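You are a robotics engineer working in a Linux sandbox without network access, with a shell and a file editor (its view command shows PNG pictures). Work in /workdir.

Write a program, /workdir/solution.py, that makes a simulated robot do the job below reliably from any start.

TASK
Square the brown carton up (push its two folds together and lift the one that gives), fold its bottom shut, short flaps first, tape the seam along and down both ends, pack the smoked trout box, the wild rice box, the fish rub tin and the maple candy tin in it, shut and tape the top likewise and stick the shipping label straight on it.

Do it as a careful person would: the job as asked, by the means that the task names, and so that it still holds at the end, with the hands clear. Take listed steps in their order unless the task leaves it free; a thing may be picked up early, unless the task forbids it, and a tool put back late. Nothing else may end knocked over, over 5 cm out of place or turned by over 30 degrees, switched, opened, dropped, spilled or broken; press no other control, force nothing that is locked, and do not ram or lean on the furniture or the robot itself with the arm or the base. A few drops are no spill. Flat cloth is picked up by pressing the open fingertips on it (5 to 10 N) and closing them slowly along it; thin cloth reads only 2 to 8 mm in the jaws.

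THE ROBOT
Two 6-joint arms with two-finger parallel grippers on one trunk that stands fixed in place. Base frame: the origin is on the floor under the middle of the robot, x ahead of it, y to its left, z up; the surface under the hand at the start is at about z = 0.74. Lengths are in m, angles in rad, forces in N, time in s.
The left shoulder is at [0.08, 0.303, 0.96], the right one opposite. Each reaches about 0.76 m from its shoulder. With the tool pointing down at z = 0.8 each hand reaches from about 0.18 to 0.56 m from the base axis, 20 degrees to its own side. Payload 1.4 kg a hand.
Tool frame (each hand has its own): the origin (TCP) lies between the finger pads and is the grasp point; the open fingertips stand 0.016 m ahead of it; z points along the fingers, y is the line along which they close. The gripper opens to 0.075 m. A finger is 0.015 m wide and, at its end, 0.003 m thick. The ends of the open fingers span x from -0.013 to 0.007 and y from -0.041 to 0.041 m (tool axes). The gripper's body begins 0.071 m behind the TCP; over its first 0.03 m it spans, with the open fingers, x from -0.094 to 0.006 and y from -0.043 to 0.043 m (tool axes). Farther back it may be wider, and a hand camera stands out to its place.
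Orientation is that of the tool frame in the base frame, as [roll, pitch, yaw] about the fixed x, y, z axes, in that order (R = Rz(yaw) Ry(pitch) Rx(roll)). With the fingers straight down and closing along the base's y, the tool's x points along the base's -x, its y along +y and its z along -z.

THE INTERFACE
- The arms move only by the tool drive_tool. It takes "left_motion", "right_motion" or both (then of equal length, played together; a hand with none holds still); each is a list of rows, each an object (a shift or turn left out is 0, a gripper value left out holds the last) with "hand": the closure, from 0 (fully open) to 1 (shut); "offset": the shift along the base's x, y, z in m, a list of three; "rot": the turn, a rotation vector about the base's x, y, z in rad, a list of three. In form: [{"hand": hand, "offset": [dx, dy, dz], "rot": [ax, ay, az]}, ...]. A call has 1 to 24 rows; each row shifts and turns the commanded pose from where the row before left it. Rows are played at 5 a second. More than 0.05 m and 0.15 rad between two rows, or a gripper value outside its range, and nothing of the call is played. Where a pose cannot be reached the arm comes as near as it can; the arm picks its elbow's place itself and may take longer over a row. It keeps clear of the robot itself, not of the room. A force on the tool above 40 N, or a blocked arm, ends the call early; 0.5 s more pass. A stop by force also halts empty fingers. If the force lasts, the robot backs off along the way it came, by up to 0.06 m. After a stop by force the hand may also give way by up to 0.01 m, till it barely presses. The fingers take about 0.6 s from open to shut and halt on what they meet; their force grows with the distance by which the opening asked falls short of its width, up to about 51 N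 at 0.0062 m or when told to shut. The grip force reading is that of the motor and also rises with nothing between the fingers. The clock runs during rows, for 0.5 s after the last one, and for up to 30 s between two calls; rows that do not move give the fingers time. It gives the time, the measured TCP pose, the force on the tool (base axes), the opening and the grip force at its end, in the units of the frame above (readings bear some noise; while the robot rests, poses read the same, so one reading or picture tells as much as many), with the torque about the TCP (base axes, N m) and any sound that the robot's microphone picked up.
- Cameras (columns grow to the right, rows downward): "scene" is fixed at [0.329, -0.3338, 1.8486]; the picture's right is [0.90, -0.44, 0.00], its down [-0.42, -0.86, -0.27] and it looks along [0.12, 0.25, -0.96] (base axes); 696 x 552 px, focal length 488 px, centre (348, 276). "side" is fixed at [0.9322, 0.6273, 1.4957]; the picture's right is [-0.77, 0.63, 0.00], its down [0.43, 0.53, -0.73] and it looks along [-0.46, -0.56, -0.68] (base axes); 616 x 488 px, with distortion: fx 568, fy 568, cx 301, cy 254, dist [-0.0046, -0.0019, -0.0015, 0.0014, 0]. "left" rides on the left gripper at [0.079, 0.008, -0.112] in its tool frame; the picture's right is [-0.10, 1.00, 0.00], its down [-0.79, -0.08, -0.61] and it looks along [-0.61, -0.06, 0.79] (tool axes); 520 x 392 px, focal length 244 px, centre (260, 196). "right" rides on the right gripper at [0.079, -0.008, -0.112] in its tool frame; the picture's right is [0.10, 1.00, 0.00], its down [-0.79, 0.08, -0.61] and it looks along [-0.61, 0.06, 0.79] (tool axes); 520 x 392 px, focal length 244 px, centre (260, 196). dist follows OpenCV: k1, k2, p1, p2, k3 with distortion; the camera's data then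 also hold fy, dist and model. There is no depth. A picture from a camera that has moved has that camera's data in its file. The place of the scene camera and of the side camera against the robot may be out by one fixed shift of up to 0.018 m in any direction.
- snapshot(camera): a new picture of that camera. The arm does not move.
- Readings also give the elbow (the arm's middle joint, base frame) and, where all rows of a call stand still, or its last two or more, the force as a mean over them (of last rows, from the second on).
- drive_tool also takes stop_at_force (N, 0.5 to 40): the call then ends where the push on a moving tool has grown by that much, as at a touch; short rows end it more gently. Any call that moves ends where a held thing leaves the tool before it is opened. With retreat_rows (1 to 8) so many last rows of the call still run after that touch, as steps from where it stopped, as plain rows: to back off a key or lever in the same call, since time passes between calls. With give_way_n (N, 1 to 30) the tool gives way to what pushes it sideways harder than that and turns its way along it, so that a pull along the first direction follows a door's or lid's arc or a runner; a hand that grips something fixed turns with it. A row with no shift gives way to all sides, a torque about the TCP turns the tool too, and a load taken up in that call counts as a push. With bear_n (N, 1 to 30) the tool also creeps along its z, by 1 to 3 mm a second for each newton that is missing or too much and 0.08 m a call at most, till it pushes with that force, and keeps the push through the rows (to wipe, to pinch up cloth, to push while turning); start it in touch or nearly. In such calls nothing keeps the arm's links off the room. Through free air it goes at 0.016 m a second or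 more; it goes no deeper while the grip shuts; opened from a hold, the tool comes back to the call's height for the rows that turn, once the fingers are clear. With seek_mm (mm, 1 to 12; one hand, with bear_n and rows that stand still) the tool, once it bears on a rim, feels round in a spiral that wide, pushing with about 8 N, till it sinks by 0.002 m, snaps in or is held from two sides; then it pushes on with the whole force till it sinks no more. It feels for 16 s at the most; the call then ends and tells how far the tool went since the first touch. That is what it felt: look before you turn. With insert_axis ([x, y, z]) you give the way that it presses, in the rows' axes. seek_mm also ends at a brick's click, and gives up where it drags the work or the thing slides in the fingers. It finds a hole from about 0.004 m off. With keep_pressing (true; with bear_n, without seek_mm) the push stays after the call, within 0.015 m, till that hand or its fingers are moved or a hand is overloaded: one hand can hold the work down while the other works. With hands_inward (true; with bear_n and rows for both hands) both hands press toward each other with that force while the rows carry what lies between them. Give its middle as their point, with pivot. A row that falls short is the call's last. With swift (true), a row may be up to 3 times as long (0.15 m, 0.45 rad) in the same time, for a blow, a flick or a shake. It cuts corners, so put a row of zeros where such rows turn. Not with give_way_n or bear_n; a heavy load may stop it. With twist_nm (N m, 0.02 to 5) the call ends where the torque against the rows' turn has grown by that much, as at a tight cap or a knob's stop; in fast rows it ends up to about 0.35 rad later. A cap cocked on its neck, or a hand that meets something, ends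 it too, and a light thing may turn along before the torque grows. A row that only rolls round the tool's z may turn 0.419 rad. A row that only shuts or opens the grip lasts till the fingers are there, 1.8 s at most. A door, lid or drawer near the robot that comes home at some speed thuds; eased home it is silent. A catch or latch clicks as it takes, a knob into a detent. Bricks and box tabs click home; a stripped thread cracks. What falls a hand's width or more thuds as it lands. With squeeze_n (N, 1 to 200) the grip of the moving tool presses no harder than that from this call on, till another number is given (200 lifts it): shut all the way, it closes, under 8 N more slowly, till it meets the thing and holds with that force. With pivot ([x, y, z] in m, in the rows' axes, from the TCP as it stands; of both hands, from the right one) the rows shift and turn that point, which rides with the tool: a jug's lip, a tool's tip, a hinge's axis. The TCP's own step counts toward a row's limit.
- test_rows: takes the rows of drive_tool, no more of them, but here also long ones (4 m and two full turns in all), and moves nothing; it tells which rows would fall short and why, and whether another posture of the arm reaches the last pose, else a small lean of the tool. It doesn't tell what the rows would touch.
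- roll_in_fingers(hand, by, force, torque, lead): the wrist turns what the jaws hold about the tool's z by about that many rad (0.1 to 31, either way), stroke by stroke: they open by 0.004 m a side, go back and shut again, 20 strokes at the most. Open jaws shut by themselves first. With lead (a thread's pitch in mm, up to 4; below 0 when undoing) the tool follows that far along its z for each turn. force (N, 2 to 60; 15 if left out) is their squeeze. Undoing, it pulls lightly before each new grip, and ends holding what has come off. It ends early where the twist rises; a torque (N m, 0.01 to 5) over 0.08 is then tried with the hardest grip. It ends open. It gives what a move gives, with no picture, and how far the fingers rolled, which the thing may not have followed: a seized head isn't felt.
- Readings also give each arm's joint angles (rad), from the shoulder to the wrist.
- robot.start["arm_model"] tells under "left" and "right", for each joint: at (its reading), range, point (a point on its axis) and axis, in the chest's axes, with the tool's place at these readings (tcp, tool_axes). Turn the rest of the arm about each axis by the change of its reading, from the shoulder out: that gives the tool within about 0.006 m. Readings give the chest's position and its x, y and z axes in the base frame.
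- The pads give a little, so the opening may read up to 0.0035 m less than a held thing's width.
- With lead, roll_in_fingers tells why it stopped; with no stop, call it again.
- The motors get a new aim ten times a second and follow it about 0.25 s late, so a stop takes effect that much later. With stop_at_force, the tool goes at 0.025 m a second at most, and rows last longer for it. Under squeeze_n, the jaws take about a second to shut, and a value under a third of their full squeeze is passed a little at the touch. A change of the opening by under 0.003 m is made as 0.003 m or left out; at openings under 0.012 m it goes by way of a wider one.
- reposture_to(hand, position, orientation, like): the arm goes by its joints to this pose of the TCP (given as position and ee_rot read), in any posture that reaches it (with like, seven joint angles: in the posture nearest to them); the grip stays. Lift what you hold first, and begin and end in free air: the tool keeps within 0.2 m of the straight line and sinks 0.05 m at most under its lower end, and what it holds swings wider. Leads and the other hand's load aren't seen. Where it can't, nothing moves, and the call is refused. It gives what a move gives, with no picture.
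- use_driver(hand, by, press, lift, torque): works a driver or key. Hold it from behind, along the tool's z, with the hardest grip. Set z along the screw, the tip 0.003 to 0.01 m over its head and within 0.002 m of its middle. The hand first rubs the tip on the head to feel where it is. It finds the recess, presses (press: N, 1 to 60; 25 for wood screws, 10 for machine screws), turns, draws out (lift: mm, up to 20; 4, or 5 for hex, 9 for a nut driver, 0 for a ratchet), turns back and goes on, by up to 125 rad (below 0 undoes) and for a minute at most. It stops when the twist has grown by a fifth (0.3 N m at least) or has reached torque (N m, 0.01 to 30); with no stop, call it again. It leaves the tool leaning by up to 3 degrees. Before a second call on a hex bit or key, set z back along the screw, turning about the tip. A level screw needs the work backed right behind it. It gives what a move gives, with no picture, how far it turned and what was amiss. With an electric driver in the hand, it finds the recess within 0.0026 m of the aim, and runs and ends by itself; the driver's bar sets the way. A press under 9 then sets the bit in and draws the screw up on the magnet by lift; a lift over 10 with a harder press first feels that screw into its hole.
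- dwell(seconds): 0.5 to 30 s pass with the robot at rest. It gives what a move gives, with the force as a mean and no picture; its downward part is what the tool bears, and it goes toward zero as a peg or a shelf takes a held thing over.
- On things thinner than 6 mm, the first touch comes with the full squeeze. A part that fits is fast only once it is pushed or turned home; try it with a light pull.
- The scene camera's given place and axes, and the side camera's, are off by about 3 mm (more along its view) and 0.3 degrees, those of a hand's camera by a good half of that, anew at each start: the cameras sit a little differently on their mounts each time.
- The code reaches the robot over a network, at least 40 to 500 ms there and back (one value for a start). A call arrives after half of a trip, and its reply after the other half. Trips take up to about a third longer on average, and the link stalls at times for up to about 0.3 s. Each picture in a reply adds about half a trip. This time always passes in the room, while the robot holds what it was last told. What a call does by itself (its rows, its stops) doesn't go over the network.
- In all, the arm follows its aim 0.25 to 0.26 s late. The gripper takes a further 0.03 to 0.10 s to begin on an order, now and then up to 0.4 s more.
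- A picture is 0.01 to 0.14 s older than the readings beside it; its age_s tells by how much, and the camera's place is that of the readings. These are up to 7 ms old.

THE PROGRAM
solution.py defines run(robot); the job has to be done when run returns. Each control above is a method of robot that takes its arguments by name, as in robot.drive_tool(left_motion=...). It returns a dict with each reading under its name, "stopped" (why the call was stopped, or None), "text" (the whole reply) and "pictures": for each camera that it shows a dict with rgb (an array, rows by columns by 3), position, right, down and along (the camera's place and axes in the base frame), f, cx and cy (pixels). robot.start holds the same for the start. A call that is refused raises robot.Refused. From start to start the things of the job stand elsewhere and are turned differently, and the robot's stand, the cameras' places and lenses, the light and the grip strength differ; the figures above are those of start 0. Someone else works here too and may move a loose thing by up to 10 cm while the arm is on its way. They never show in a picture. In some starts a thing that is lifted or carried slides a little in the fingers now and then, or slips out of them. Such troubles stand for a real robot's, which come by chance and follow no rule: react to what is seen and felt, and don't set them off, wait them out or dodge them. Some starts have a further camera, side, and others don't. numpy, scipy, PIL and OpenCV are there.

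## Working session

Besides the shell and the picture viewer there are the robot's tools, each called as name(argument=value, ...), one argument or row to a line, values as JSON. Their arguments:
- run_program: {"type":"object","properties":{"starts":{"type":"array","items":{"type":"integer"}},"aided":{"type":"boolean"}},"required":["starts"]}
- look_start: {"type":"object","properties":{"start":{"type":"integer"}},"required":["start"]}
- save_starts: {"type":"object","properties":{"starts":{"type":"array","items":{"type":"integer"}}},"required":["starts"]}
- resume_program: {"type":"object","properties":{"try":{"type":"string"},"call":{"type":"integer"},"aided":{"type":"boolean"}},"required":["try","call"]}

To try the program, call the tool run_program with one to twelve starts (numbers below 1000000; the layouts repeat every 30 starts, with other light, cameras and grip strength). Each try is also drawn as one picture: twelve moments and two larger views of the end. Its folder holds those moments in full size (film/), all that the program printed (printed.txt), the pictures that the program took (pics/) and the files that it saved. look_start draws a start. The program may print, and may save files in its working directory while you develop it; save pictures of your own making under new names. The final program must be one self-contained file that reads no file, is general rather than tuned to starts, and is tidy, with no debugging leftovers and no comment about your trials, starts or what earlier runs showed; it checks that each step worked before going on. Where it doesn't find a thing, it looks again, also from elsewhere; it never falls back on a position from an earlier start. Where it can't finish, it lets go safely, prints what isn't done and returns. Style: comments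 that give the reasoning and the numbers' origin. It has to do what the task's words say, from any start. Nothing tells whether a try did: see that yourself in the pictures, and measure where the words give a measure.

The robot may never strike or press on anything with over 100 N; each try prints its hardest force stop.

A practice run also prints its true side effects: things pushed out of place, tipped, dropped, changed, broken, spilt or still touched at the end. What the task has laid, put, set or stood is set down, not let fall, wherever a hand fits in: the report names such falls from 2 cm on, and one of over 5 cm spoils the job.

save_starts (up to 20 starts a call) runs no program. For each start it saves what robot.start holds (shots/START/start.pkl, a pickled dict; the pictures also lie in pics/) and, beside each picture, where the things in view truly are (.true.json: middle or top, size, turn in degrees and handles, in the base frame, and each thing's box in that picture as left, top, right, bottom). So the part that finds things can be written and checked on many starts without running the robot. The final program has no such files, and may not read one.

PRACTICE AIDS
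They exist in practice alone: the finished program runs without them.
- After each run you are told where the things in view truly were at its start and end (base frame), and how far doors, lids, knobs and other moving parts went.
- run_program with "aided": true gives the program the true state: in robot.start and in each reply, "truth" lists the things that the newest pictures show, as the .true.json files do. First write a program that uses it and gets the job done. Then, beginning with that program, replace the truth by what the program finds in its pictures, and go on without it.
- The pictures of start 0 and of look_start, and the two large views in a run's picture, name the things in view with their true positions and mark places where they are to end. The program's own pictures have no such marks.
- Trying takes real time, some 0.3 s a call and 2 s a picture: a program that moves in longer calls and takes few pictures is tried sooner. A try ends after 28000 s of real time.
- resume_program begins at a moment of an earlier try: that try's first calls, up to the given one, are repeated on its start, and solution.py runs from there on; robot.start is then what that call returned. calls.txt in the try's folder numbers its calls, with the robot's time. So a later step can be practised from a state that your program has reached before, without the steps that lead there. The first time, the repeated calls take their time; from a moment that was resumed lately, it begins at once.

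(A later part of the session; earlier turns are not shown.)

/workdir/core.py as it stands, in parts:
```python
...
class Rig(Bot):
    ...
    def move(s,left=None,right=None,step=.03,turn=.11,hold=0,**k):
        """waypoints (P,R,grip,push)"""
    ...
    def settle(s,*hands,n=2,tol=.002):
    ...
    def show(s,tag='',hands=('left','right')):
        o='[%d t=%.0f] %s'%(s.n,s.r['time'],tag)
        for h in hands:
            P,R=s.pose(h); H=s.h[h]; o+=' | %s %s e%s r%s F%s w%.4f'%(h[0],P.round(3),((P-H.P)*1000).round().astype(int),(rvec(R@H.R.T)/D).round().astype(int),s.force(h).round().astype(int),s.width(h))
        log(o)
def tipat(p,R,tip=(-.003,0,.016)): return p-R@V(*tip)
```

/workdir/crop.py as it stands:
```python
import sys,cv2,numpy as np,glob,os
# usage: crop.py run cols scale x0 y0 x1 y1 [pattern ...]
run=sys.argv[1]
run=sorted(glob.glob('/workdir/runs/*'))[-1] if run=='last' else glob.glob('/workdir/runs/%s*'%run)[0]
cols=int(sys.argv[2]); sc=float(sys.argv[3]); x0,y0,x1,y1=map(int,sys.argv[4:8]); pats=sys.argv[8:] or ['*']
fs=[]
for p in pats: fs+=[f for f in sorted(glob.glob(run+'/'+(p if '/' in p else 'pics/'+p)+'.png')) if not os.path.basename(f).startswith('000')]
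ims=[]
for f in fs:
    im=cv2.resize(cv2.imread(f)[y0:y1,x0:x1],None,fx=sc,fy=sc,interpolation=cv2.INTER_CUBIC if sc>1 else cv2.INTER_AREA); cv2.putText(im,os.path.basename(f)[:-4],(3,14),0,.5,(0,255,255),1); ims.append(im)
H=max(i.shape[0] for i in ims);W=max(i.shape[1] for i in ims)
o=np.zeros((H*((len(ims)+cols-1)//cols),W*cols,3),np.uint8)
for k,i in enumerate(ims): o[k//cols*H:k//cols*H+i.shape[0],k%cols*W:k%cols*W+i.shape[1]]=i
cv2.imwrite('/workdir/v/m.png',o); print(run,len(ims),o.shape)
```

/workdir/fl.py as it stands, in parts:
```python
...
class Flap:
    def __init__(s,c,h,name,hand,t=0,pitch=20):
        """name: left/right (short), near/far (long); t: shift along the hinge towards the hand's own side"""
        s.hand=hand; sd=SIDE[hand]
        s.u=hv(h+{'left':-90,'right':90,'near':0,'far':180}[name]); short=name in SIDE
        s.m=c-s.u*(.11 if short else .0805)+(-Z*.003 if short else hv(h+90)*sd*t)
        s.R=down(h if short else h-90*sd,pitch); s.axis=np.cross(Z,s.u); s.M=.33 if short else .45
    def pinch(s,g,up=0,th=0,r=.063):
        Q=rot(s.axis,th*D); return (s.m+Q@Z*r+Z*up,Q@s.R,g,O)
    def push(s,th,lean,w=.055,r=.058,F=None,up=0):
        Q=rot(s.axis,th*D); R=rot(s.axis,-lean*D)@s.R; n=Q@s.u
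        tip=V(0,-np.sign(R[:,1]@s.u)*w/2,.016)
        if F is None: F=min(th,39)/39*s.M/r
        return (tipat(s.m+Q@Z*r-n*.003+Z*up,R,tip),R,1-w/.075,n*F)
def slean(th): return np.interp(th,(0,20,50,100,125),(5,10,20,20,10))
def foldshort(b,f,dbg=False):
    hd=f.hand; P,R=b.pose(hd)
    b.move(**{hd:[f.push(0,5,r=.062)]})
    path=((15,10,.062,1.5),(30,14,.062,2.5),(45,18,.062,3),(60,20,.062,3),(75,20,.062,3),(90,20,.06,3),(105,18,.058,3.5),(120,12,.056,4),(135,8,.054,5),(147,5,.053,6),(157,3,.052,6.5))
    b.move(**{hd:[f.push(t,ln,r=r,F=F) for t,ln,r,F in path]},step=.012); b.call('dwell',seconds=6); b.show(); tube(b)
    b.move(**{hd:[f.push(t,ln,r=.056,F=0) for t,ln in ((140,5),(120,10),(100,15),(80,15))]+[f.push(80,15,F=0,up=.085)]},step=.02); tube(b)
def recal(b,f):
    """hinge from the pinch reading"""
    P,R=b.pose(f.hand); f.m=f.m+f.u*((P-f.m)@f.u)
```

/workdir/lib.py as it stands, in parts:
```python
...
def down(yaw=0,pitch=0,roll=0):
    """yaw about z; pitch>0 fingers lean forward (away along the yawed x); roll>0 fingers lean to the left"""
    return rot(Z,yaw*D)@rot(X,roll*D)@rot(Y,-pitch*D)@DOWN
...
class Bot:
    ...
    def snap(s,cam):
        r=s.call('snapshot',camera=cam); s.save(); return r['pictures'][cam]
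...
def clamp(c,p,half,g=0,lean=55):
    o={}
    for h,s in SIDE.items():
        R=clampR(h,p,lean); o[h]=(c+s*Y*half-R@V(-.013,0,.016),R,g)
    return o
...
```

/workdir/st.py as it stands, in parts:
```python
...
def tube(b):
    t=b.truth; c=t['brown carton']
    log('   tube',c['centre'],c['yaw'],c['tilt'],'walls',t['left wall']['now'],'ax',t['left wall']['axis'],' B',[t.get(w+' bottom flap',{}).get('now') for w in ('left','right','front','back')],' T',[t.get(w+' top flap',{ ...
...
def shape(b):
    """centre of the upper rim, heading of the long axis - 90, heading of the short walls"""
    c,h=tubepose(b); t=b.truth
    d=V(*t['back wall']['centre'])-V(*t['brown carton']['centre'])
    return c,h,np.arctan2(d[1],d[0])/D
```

View /workdir/v/m.png

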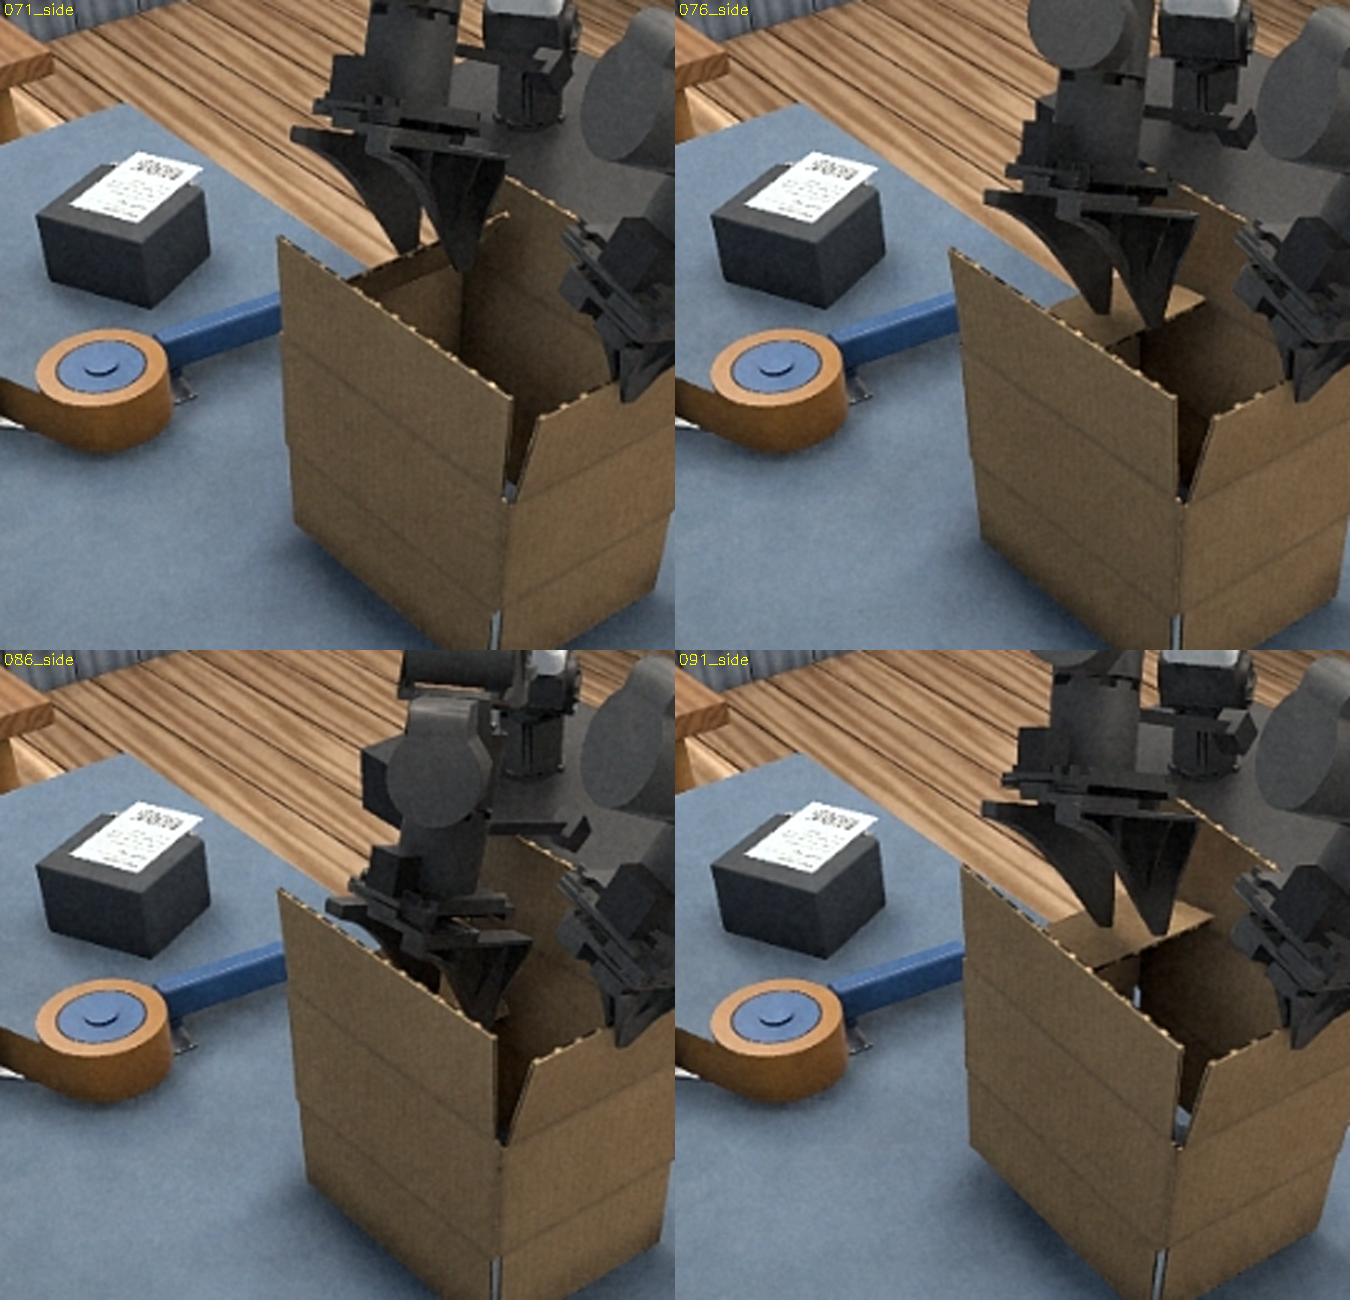

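```bash
cd /workdir
python3 - <<'E'
s=open('fl.py').read()
i=s.index('def foldshort'); j=s.index('def recal')
s=s[:i]+'''def clamp(f,z,w,out,F=0):
    """outer pad `out` outside the hinge, tips z above it"""
    R=down(f.h,10)
    return (tipat(f.m+f.u*(w/2-out)+Z*z-hv(f.h)*.018,R,V(0,0,.016)),R,1-w/.075,-Z*F)
def foldshort(b,f,dbg=False):
    hd=f.hand
    b.move(**{hd:[f.push(0,5,r=.062)]})
    path=((15,10,.062,1.5),(30,14,.062,2.5),(45,18,.062,3),(60,20,.062,3),(75,20,.062,3),(90,20,.06,3),(105,18,.058,3.5),(120,12,.056,4))
    b.move(**{hd:[f.push(t,ln,r=r,F=F) for t,ln,r,F in path]},step=.012,hold=8); tube(b)
    b.move(**{hd:[f.push(t,ln,r=.056,F=0) for t,ln in ((100,15),(80,15))]+[f.push(70,10,F=0,up=.03),clamp(f,.045,.075,.014)]},step=.02); b.settle(hd); tube(b)
    b.move(**{hd:[clamp(f,-.0415,.075,.014,3)]},step=.015); b.show('deep',[hd]); tube(b)
    b.move(**{hd:[clamp(f,-.0415,w,o,2) for w,o in ((.06,.011),(.045,.008),(.033,.005),(.0235,.003))]},step=.005); b.show('sq',[hd]); tube(b)
def unclamp(b,f):
    b.move(**{f.hand:[clamp(f,-.04,.045,.008),clamp(f,-.035,.07,.014),clamp(f,.02,.07,.014),clamp(f,.10,.07,.014)]},step=.02)
'''+s[j:]
s=s.replace("s.hand=hand; sd","s.hand=hand; s.h=h; sd")
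open('fl.py','w').write(s)
E
cat > solution.py <<'E'
import sys; sys.path.insert(0,'/workdir')
from fl import *
def run(robot):
  try:
    b=Rig(robot,'/workdir/runs/030_start0/state_049.pkl')
    h=-1; c=V(.4175,.044,.9215)
    L=Flap(c,h,'left','left'); R=Flap(c,h,'right','right')
    b.move(right=[R.pinch(1,th=-6)])
    foldshort(b,L); foldshort(b,R); unclamp(b,L); tube(b)
    c,h,_=shape(b)
    N=Flap(c,h,'near','left',.06,25)
    b.move(left=[N.pinch(.4,.05)],step=.04); b.settle('left'); b.move(left=[N.pinch(.4)]); b.move(left=[N.pinch(1)])
    unclamp(b,R); tube(b)
    c,h,_=shape(b)
    F=Flap(c,h,'far','right',.06,25)
    b.move(right=[F.push(0,-15,F=0,up=.06)],step=.04); b.settle('right'); b.move(right=[F.push(-4,-15,F=0)])
    for th in (15,30,45,60,75,90):
        P,Q,g,N_=F.push(th,np.interp(th,(0,60),(-15,0)))
        b.move(right=[(P,Q,g,N_*.7)],left=[(None,None,None,-N_*V(1,1,0)*np.interp(th,(15,60),(.5,.1)))],step=.012); b.show(th); tube(b)
        if th in (90,): b.snap('side')
        if th>=60 and b.truth['back bottom flap']['now']<35: return
    for th in (0,15,30,45,60,75,90):
        b.move(left=[N.push(th,np.interp(th,(0,40,90),(5,12,0)),w=.042)],step=.012); b.show(th); tube(b)
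    b.snap('side')
  except Exception:
    import traceback; log(traceback.format_exc()[-300:])
E
```

```text
(no output)
```

resume_program(
  try="030_start0",
  call=49,
  aided=true,
)

```text
start 0: the program ran to its end; ended at 139 s after 28 calls; force stops 0; side effects: post carton back bottom is still touched; post carton front bottom is still touched; picture: runs/042_start0/film.png
truly, at the start (base frame, m): brown carton middle [0.484, 0.089, 0.742], turned -100.0 degrees; smoked trout box middle [0.32, 0.256, 0.754], turned 103.0 degrees; brown carton inside top [0.441, 0.097, 0.823], turned -100.0 degrees; wild rice box middle [0.38, 0.427, 0.758], turned 137.0 degrees; fish rub tin middle [0.491, 0.428, 0.759], turned 173.0 degrees; maple candy tin middle [0.535, 0.306, 0.759], turned -6.0 degrees; shipping label middle [0.385, -0.496, 0.815], turned -65.0 degrees; brown carton back bottom flap middle [0.366, -0.052, 0.751], turned to 0.0 degrees (shut 90.0, open 0.0); brown carton back wall middle [0.456, -0.068, 0.751], turned to 178.0 degrees (shut 90.0, open 0.0); brown carton front bottom flap middle [0.395, 0.105, 0.742], turned to 0.0 degrees (shut 90.0, open 0.0); brown carton left bottom flap middle [0.404, 0.134, 0.748], turned to 0.0 degrees (shut 90.0, open 0.0); brown carton left wall middle [0.49, 0.119, 0.748], turned to 2.0 degrees (shut 90.0, open 0.0); brown carton back top flap middle [0.546, -0.084, 0.751], turned to 0.0 degrees (shut 90.0, open 0.0); brown carton front top flap middle [0.574, 0.073, 0.742], turned to 0.0 degrees (shut 90.0, open 0.0); brown carton left top flap middle [0.576, 0.104, 0.748], turned to 0.0 degrees (shut 90.0, open 0.0); blue tape gun middle [0.51, -0.295, 0.769], turned -8.0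 degrees
truly, at the end (base frame, m): brown carton middle [0.32, 0.041, 0.871], turned -91.0 degrees; smoked trout box middle [0.32, 0.256, 0.754], turned 103.0 degrees; brown carton inside top [0.401, 0.04, 0.916], turned -91.0 degrees; wild rice box middle [0.38, 0.427, 0.758], turned 137.0 degrees; fish rub tin middle [0.491, 0.428, 0.759], turned 173.0 degrees; maple candy tin middle [0.535, 0.306, 0.759], turned -6.0 degrees; shipping label middle [0.385, -0.496, 0.815], turned -65.0 degrees; brown carton front bottom flap middle [0.32, 0.041, 0.962], turned to 0.1 degrees (shut 90.0, open 0.0); brown carton back bottom flap middle [0.475, 0.034, 0.962], turned to 11.4 degrees (shut 90.0, open 0.0); brown carton right bottom flap middle [0.402, -0.034, 0.915], turned to 93.7 degrees (shut 90.0, open 0.0); brown carton left bottom flap middle [0.401, 0.109, 0.915], turned to 94.1 degrees (shut 90.0, open 0.0); brown carton back wall middle [0.483, 0.034, 0.871], turned to 91.9 degrees (shut 90.0, open 0.0); brown carton right wall middle [0.401, -0.074, 0.871], turned to 88.1 degrees (shut 90.0, open 0.0); brown carton left wall middle [0.403, 0.15, 0.871], turned to 88.1 degrees (shut 90.0, open 0.0); brown carton right top flap middle [0.401, -0.074, 0.784], turned to -0.0 degrees (shut 90.0, open 0.0); brown carton back top flap middle [0.484, 0.034, 0.78], turned to 0.4 degrees (shut 90.0, open 0.0)
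truly, parts that move: brown carton back bottom flap turns from 90 (shut) to 0 (open) degrees: 0 at the start, -2.4 to 12.8 on the way, 11.4 at the end; brown carton back wall turns from 90 (shut) to 0 (open) degrees: 178 at the start, 89.8 to 178 on the way, 91.9 at the end; brown carton front bottom flap turns from 90 (shut) to 0 (open) degrees: 0 at the start, -2.3 to 2.2 on the way, 0.1 at the end; brown carton left bottom flap turns from 90 (shut) to 0 (open) degrees: 0 at the start, 0 to 155.2 on the way, 94.1 at the end; brown carton left wall turns from 90 (shut) to 0 (open) degrees: 2 at the start, 2 to 90.2 on the way, 88.1 at the end; brown carton back top flap turns from 90 (shut) to 0 (open) degrees: 0 at the start, 0 to 1.4 on the way, 0.4 at the end; brown carton front top flap turns from 90 (shut) to 0 (open) degrees: 0 at the start, -1 to 5.3 on the way, 5.3 at the end; brown carton left top flap turns from 90 (shut) to 0 (open) degrees: 0 at the start, 0 to 0 on the way, -0 at the end
```

```bash
cd /workdir; ./last 170 | sed 's/ax \[[^]]*\]//; s/  T \[.*//'; python3 crop.py last 2 1.5 130 40 460 380 '*side'
```

```text
/workdir/runs/042_start0
   tube [0.333, 0.046, 0.872] -89.0 90 walls 89.6   B [116.3, -6.3, -0.0, -0.3]
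   tube [0.332, 0.045, 0.871] -89.0 90 walls 89.1   B [63.9, -6.1, -0.0, -0.4]
[56 t=96] deep | l [0.396 0.13  0.894] e[-2  0  1] r[ 0 -1  0] F[0 0 6] w0.0745
   tube [0.332, 0.045, 0.871] -88.0 90 walls 89.0   B [119.9, -6.1, -0.1, -0.4]
  >> ['stopped in row 4 (left hand): the held thing left the tool; the commanded pose is now the measured one']
[58 t=99] sq | l [0.395 0.15  0.894] e[-3  4  1] r[1 0 0] F[ 0 -1  3] w0.0226
   tube [0.331, 0.044, 0.871] -88.0 90 walls 87.0   B [153.8, -5.4, 1.5, -0.4]
   tube [0.334, 0.04, 0.871] -88.0 90 walls 87.5   B [154.0, 123.4, 1.4, -2.4]
   tube [0.334, 0.04, 0.871] -88.0 90 walls 87.6   B [154.0, 68.2, 1.4, -2.4]
[63 t=112] deep | r [ 0.392 -0.041  0.89 ] e[-4  1 -2] r[0 0 0] F[-2 -2  5] w0.0751
   tube [0.335, 0.04, 0.871] -88.0 90 walls 87.8   B [154.2, 119.8, 1.3, -2.4]
[64 t=114] sq | r [ 0.392 -0.062  0.892] e[-3 -5 -1] r[-1  1 -1] F[2 1 2] w0.0241
   tube [0.334, 0.04, 0.871] -88.0 90 walls 90.0   B [155.2, 154.7, 2.2, -2.3]
   tube [0.334, 0.04, 0.871] -88.0 90 walls 90.0   B [94.2, 154.7, 2.1, -2.3]
  !! ik right -0.2206858383743051
   tube [0.336, 0.04, 0.871] -88.0 90 walls 88.3   B [94.1, 93.8, -2.3, -2.3]
  !! ik right -0.19229774668548005
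[74 t=135] 15 | l [0.334 0.102 0.986] e[1 1 2] r[0 0 0] F[-1 -1  2] w0.0026 | r [ 0.463 -0.022  0.987] e[4 2 0] r[ 0 -1  0] F[6 2 2] w0.0551
   tube [0.334, 0.041, 0.871] -89.0 90 walls 87.6   B [94.1, 93.8, -1.8, 8.5]
[75 t=136] 30 | l [0.331 0.102 0.986] e[-2  2  2] r[ 0  0 -1] F[-3  0  2] w0.0026 | r [ 0.45  -0.025  0.986] e[5 0 2] r[ 0 -1 -1] F[ 0 -2  0] w0.0554
   tube [0.33, 0.041, 0.871] -90.0 90 walls 87.6   B [94.1, 93.8, -1.4, 12.0]
[76 t=137] 45 | l [0.328 0.102 0.986] e[-6  1  1] r[ 0  1 -1] F[-1 -2  3] w0.0026 | r [ 0.444 -0.025  0.985] e[11  0  8] r[ 0 -3 -1] F[ 1 -4  2] w0.0554
   tube [0.325, 0.041, 0.871] -90.0 90 walls 88.0   B [94.1, 93.8, -0.8, 12.8]
[77 t=139] 60 | l [0.324 0.103 0.986] e[-10   2   1] r[ 0  1 -1] F[ 1 -1  3] w0.0026 | r [ 0.443 -0.024  0.974] e[18  1  6] r[ 0 -5 -1] F[ 1 -2  3] w0.0554
   tube [0.32, 0.041, 0.871] -91.0 90 walls 88.2   B [94.1, 93.7, 0.1, 11.4]Traceback (most recent call last):
  File "/workdir/crop.py", line 11, in <module>
    H=max(i.shape[0] for i in ims);W=max(i.shape[1] for i in ims)
ValueError: max() iterable argument is empty
```

```bash
cd /workdir
cat > solution.py <<'E'
import sys; sys.path.insert(0,'/workdir')
from fl import *
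def run(robot):
  try:
    b=Rig(robot,'/workdir/runs/042_start0/state_073.pkl')
    c,h,_=shape(b)
    N=Flap(c,h,'near','left',.06,25)
    F=Flap(c,h,'far','right',.06,25)
    for th,f in ((8,4),(14,7),(18,9),(22,11),(30,10),(45,8),(60,8),(75,8),(90,8)):
        P,Q,g,N_=F.push(th,np.interp(th,(0,60),(-15,0)),r=.062,F=f)
        b.move(right=[(P,Q,g,N_)],left=[(None,None,None,-N_*V(1,1,0)*np.interp(th,(22,60),(.8,.2)))],step=.012); b.show(th); tube(b)
        if th in (22,90): b.snap('side')
        if th>=45 and b.truth['back bottom flap']['now']<25: return
    for th,f in ((0,0),(8,4),(14,7),(20,10),(30,9),(45,8),(60,8),(75,8),(90,8)):
        b.move(left=[N.push(th,np.interp(th,(0,40,90),(5,12,0)),w=.042,r=.06,F=f)],right=[(None,None,None,-Z*9-hv(h)*f*np.cos(th*D)*.4)],step=.012); b.show(th); tube(b)
    b.snap('side')
  except Exception:
    import traceback; log(traceback.format_exc()[-300:])
E
```

```text
(no output)
```

resume_program(
  try="042_start0",
  call=73,
  aided=true,
)

```text
start 0: the program ran to its end; ended at 158 s after 21 calls; force stops 0; side effects: post carton back bottom is still touched; post carton front bottom is still touched; picture: runs/043_start0/film.png
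truly, at the start (base frame, m): brown carton middle [0.484, 0.089, 0.742], turned -100.0 degrees; smoked trout box middle [0.32, 0.256, 0.754], turned 103.0 degrees; brown carton inside top [0.441, 0.097, 0.823], turned -100.0 degrees; wild rice box middle [0.38, 0.427, 0.758], turned 137.0 degrees; fish rub tin middle [0.491, 0.428, 0.759], turned 173.0 degrees; maple candy tin middle [0.535, 0.306, 0.759], turned -6.0 degrees; shipping label middle [0.385, -0.496, 0.815], turned -65.0 degrees; brown carton back bottom flap middle [0.366, -0.052, 0.751], turned to 0.0 degrees (shut 90.0, open 0.0); brown carton back wall middle [0.456, -0.068, 0.751], turned to 178.0 degrees (shut 90.0, open 0.0); brown carton front bottom flap middle [0.395, 0.105, 0.742], turned to 0.0 degrees (shut 90.0, open 0.0); brown carton left bottom flap middle [0.404, 0.134, 0.748], turned to 0.0 degrees (shut 90.0, open 0.0); brown carton left wall middle [0.49, 0.119, 0.748], turned to 2.0 degrees (shut 90.0, open 0.0); brown carton back top flap middle [0.546, -0.084, 0.751], turned to 0.0 degrees (shut 90.0, open 0.0); brown carton front top flap middle [0.574, 0.073, 0.742], turned to 0.0 degrees (shut 90.0, open 0.0); brown carton left top flap middle [0.576, 0.104, 0.748], turned to 0.0 degrees (shut 90.0, open 0.0); blue tape gun middle [0.51, -0.295, 0.769], turned -8.0 degrees
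truly, at the end (base frame, m): brown carton middle [0.366, 0.053, 0.871], turned -106.0 degrees; smoked trout box middle [0.32, 0.256, 0.754], turned 103.0 degrees; brown carton inside top [0.444, 0.031, 0.916], turned -106.0 degrees; wild rice box middle [0.38, 0.427, 0.758], turned 137.0 degrees; fish rub tin middle [0.491, 0.428, 0.759], turned 173.0 degrees; maple candy tin middle [0.535, 0.306, 0.759], turned -6.0 degrees; shipping label middle [0.385, -0.496, 0.815], turned -65.0 degrees; brown carton right bottom flap middle [0.424, -0.034, 0.915], turned to 93.8 degrees (shut 90.0, open 0.0); brown carton front bottom flap middle [0.369, 0.052, 0.963], turned to 5.2 degrees (shut 90.0, open 0.0); brown carton left bottom flap middle [0.467, 0.102, 0.915], turned to 94.1 degrees (shut 90.0, open 0.0); brown carton back bottom flap middle [0.486, 0.026, 0.922], turned to 90.4 degrees (shut 90.0, open 0.0); brown carton right wall middle [0.415, -0.074, 0.871], turned to 92.3 degrees (shut 90.0, open 0.0); brown carton left wall middle [0.476, 0.141, 0.871], turned to 92.3 degrees (shut 90.0, open 0.0); brown carton back wall middle [0.525, 0.014, 0.871], turned to 87.7 degrees (shut 90.0, open 0.0); brown carton right top flap middle [0.414, -0.074, 0.784], turned to -0.0 degrees (shut 90.0, open 0.0); brown carton front top flap middle [0.364, 0.054, 0.78], turned to -2.2 degrees (shut 90.0, open 0.0)
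truly, parts that move: brown carton back bottom flap turns from 90 (shut) to 0 (open) degrees: 0 at the start, -2.4 to 90.5 on the way, 90.4 at the end; brown carton back wall turns from 90 (shut) to 0 (open) degrees: 178 at the start, 87.7 to 178 on the way, 87.7 at the end; brown carton front bottom flap turns from 90 (shut) to 0 (open) degrees: 0 at the start, -3.1 to 9 on the way, 5.2 at the end; brown carton left bottom flap turns from 90 (shut) to 0 (open) degrees: 0 at the start, 0 to 155.2 on the way, 94.1 at the end; brown carton left wall turns from 90 (shut) to 0 (open) degrees: 2 at the start, 2 to 92.3 on the way, 92.3 at the end; brown carton back top flap turns from 90 (shut) to 0 (open) degrees: 0 at the start, 0 to 3.9 on the way, 3.9 at the end; brown carton front top flap turns from 90 (shut) to 0 (open) degrees: 0 at the start, -2.2 to 1.6 on the way, -2.2 at the end; brown carton left top flap turns from 90 (shut) to 0 (open) degrees: 0 at the start, 0 to 0 on the way, -0 at the end
```

```bash
cd /workdir; ./last 170 | sed 's/ax \[[^]]*\]//; s/  T \[.*//'; python3 crop.py last 3 1.5 130 40 460 380 '*side'
```

```text
/workdir/runs/043_start0
[74 t=135] 8 | l [0.337 0.102 0.986] e[3 1 2] r[ 0 -1 -1] F[-2  0  1] w0.0026 | r [ 0.461 -0.024  0.989] e[-5  0 -2] r[0 1 0] F[ 3  0 -2] w0.0551
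   tube [0.336, 0.041, 0.872] -90.0 89 walls 87.6   B [94.1, 93.8, -1.9, 9.8]
[75 t=136] 14 | l [0.337 0.102 0.986] e[3 2 2] r[ 0 -1 -1] F[-2 -3  4] w0.0026 | r [ 0.45  -0.027  0.99 ] e[-9 -2 -1] r[-1  2 -1] F[8 0 3] w0.0554
   tube [0.335, 0.041, 0.871] -91.0 89 walls 87.6   B [94.1, 93.8, -1.3, 14.0]
[76 t=137] 18 | l [0.337 0.102 0.986] e[3 1 2] r[ 0 -2 -1] F[-7  0  2] w0.0029 | r [ 0.442 -0.029  0.988] e[-13  -4  -2] r[-1  3 -1] F[ 3 -2  0] w0.0554
   tube [0.334, 0.041, 0.871] -91.0 89 walls 87.6   B [94.1, 93.8, -1.3, 20.0]
[77 t=139] 22 | l [0.338 0.102 0.986] e[4 1 2] r[ 0 -2 -2] F[-4 -1  0] w0.0029 | r [ 0.429 -0.031  0.984] e[-22  -6  -6] r[-2  5  0] F[9 0 4] w0.0554
   tube [0.335, 0.041, 0.871] -92.0 89 walls 87.6   B [94.1, 93.8, -1.5, 34.7]
[79 t=140] 30 | l [0.337 0.102 0.986] e[3 1 2] r[ 0 -2 -2] F[-2  0  2] w0.0029 | r [ 0.426 -0.032  0.982] e[-18  -7  -5] r[-2  4  0] F[ 3 -2  1] w0.0554
   tube [0.334, 0.041, 0.871] -93.0 89 walls 87.6   B [94.1, 93.8, -1.5, 37.5]
[80 t=142] 45 | l [0.334 0.102 0.986] e[1 2 2] r[ 0 -1 -2] F[ 1 -2  2] w0.0029 | r [ 0.422 -0.031  0.977] e[-9 -5 -3] r[-2  2  0] F[ 0 -2  3] w0.0551
   tube [0.332, 0.041, 0.871] -92.0 90 walls 87.6   B [94.1, 93.8, -2.3, 43.4]
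[81 t=143] 60 | l [0.333 0.102 0.986] e[0 1 2] r[ 0 -1 -2] F[-1  2  0] w0.0029 | r [ 0.413 -0.03   0.967] e[-8 -4 -3] r[-2  2  0] F[0 0 6] w0.0551
   tube [0.331, 0.041, 0.871] -92.0 90 walls 87.6   B [94.1, 93.8, -2.5, 60.0]
[82 t=144] 75 | l [0.333 0.102 0.986] e[0 1 2] r[ 0 -1 -2] F[-1  0  0] w0.0029 | r [ 0.407 -0.029  0.944] e[ -7  -2 -11] r[-2  2  0] F[4 2 6] w0.0548
   tube [0.332, 0.041, 0.871] -92.0 90 walls 87.6   B [94.1, 93.8, -2.6, 86.2]
[83 t=145] 90 | l [0.334 0.102 0.986] e[0 1 2] r[ 0 -1 -2] F[ 2 -1  0] w0.0026 | r [ 0.41  -0.029  0.938] e[-2 -2 -1] r[-1  1  0] F[0 0 8] w0.0548
   tube [0.333, 0.04, 0.871] -91.0 90 walls 87.6   B [94.1, 93.8, -3.1, 90.4]
[85 t=147] 0 | l [0.351 0.105 0.998] e[-1  0  0] r[0 0 0] F[-1 -1 -2] w0.0418 | r [ 0.411 -0.029  0.937] e[ 0 -2 -2] r[-2  0  0] F[0 0 9] w0.0548
   tube [0.336, 0.04, 0.871] -91.0 90 walls 87.6   B [94.1, 93.8, -1.2, 90.4]
[86 t=148] 8 | l [0.373 0.108 1.002] e[13  2  4] r[ 0 -3  0] F[-2  1 -1] w0.0418 | r [ 0.414 -0.027  0.937] e[ 2  0 -2] r[-1  0  0] F[4 1 8] w0.0548
   tube [0.343, 0.044, 0.872] -95.0 90 walls 89.5   B [94.1, 93.8, 4.9, 90.5]
[87 t=150] 14 | l [0.391 0.111 1.004] e[25  5  6] r[ 1 -6  1] F[-3  0 -1] w0.0418 | r [ 0.414 -0.026  0.936] e[ 3  1 -3] r[-1 -1  0] F[ 0 -2  4] w0.0551
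   tube [0.354, 0.051, 0.872] -103.0 90 walls 92.3   B [94.1, 93.8, 6.8, 90.4]
[88 t=151] 20 | l [0.4   0.111 1.004] e[28  6  7] r[ 2 -7  1] F[-4  0  2] w0.0420 | r [ 0.415 -0.027  0.936] e[ 4  0 -3] r[-1 -1  0] F[5 0 6] w0.0548
   tube [0.358, 0.053, 0.871] -105.0 90 walls 92.3   B [94.1, 93.8, 9.0, 90.4]
[89 t=152] 30 | l [0.399 0.113 0.997] e[18  7  4] r[ 2 -5  1] F[-4  1  3] w0.0420 | r [ 0.415 -0.027  0.936] e[ 4 -1 -3] r[-1 -1  0] F[ 2 -1  6] w0.0551
   tube [0.359, 0.053, 0.871] -105.0 90 walls 92.3   B [94.1, 93.8, 8.7, 90.4]
[90 t=153] 45 | l [0.399 0.113 0.982] e[ 6  7 -2] r[ 2 -1  1] F[-5  1  4] w0.0418 | r [ 0.418 -0.028  0.936] e[ 6 -1 -3] r[-1 -1 -1] F[3 1 7] w0.0551
   tube [0.361, 0.053, 0.871] -105.0 90 walls 92.3   B [94.1, 93.8, 7.8, 90.4]
[91 t=154] 60 | l [0.399 0.116 0.959] e[ -5  10 -12] r[3 2 1] F[-8  2  0] w0.0418 | r [ 0.419 -0.028  0.936] e[ 8 -1 -3] r[-1 -2 -1] F[3 1 7] w0.0551
   tube [0.365, 0.053, 0.871] -106.0 90 walls 92.3   B [94.1, 93.8, 3.6, 90.4]
[92 t=156] 75 | l [0.4   0.117 0.943] e[-13  10 -12] r[3 3 0] F[-5  1  2] w0.0418 | r [ 0.42  -0.028  0.936] e[ 9 -1 -4] r[-1 -2  0] F[-1 -1  5] w0.0551
   tube [0.366, 0.053, 0.871] -106.0 90 walls 92.3   B [94.1, 93.8, 2.7, 90.4]
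[93 t=157] 90 | l [0.4   0.116 0.943] e[-16   8   4] r[3 3 0] F[-6  0 10] w0.0418 | r [ 0.421 -0.027  0.936] e[10 -1 -3] r[-1 -2 -1] F[0 0 5] w0.0551
   tube [0.366, 0.053, 0.871] -106.0 90 walls 92.3   B [94.1, 93.8, 5.2, 90.4]
/workdir/runs/043_start0 3 (510, 1485, 3)
```

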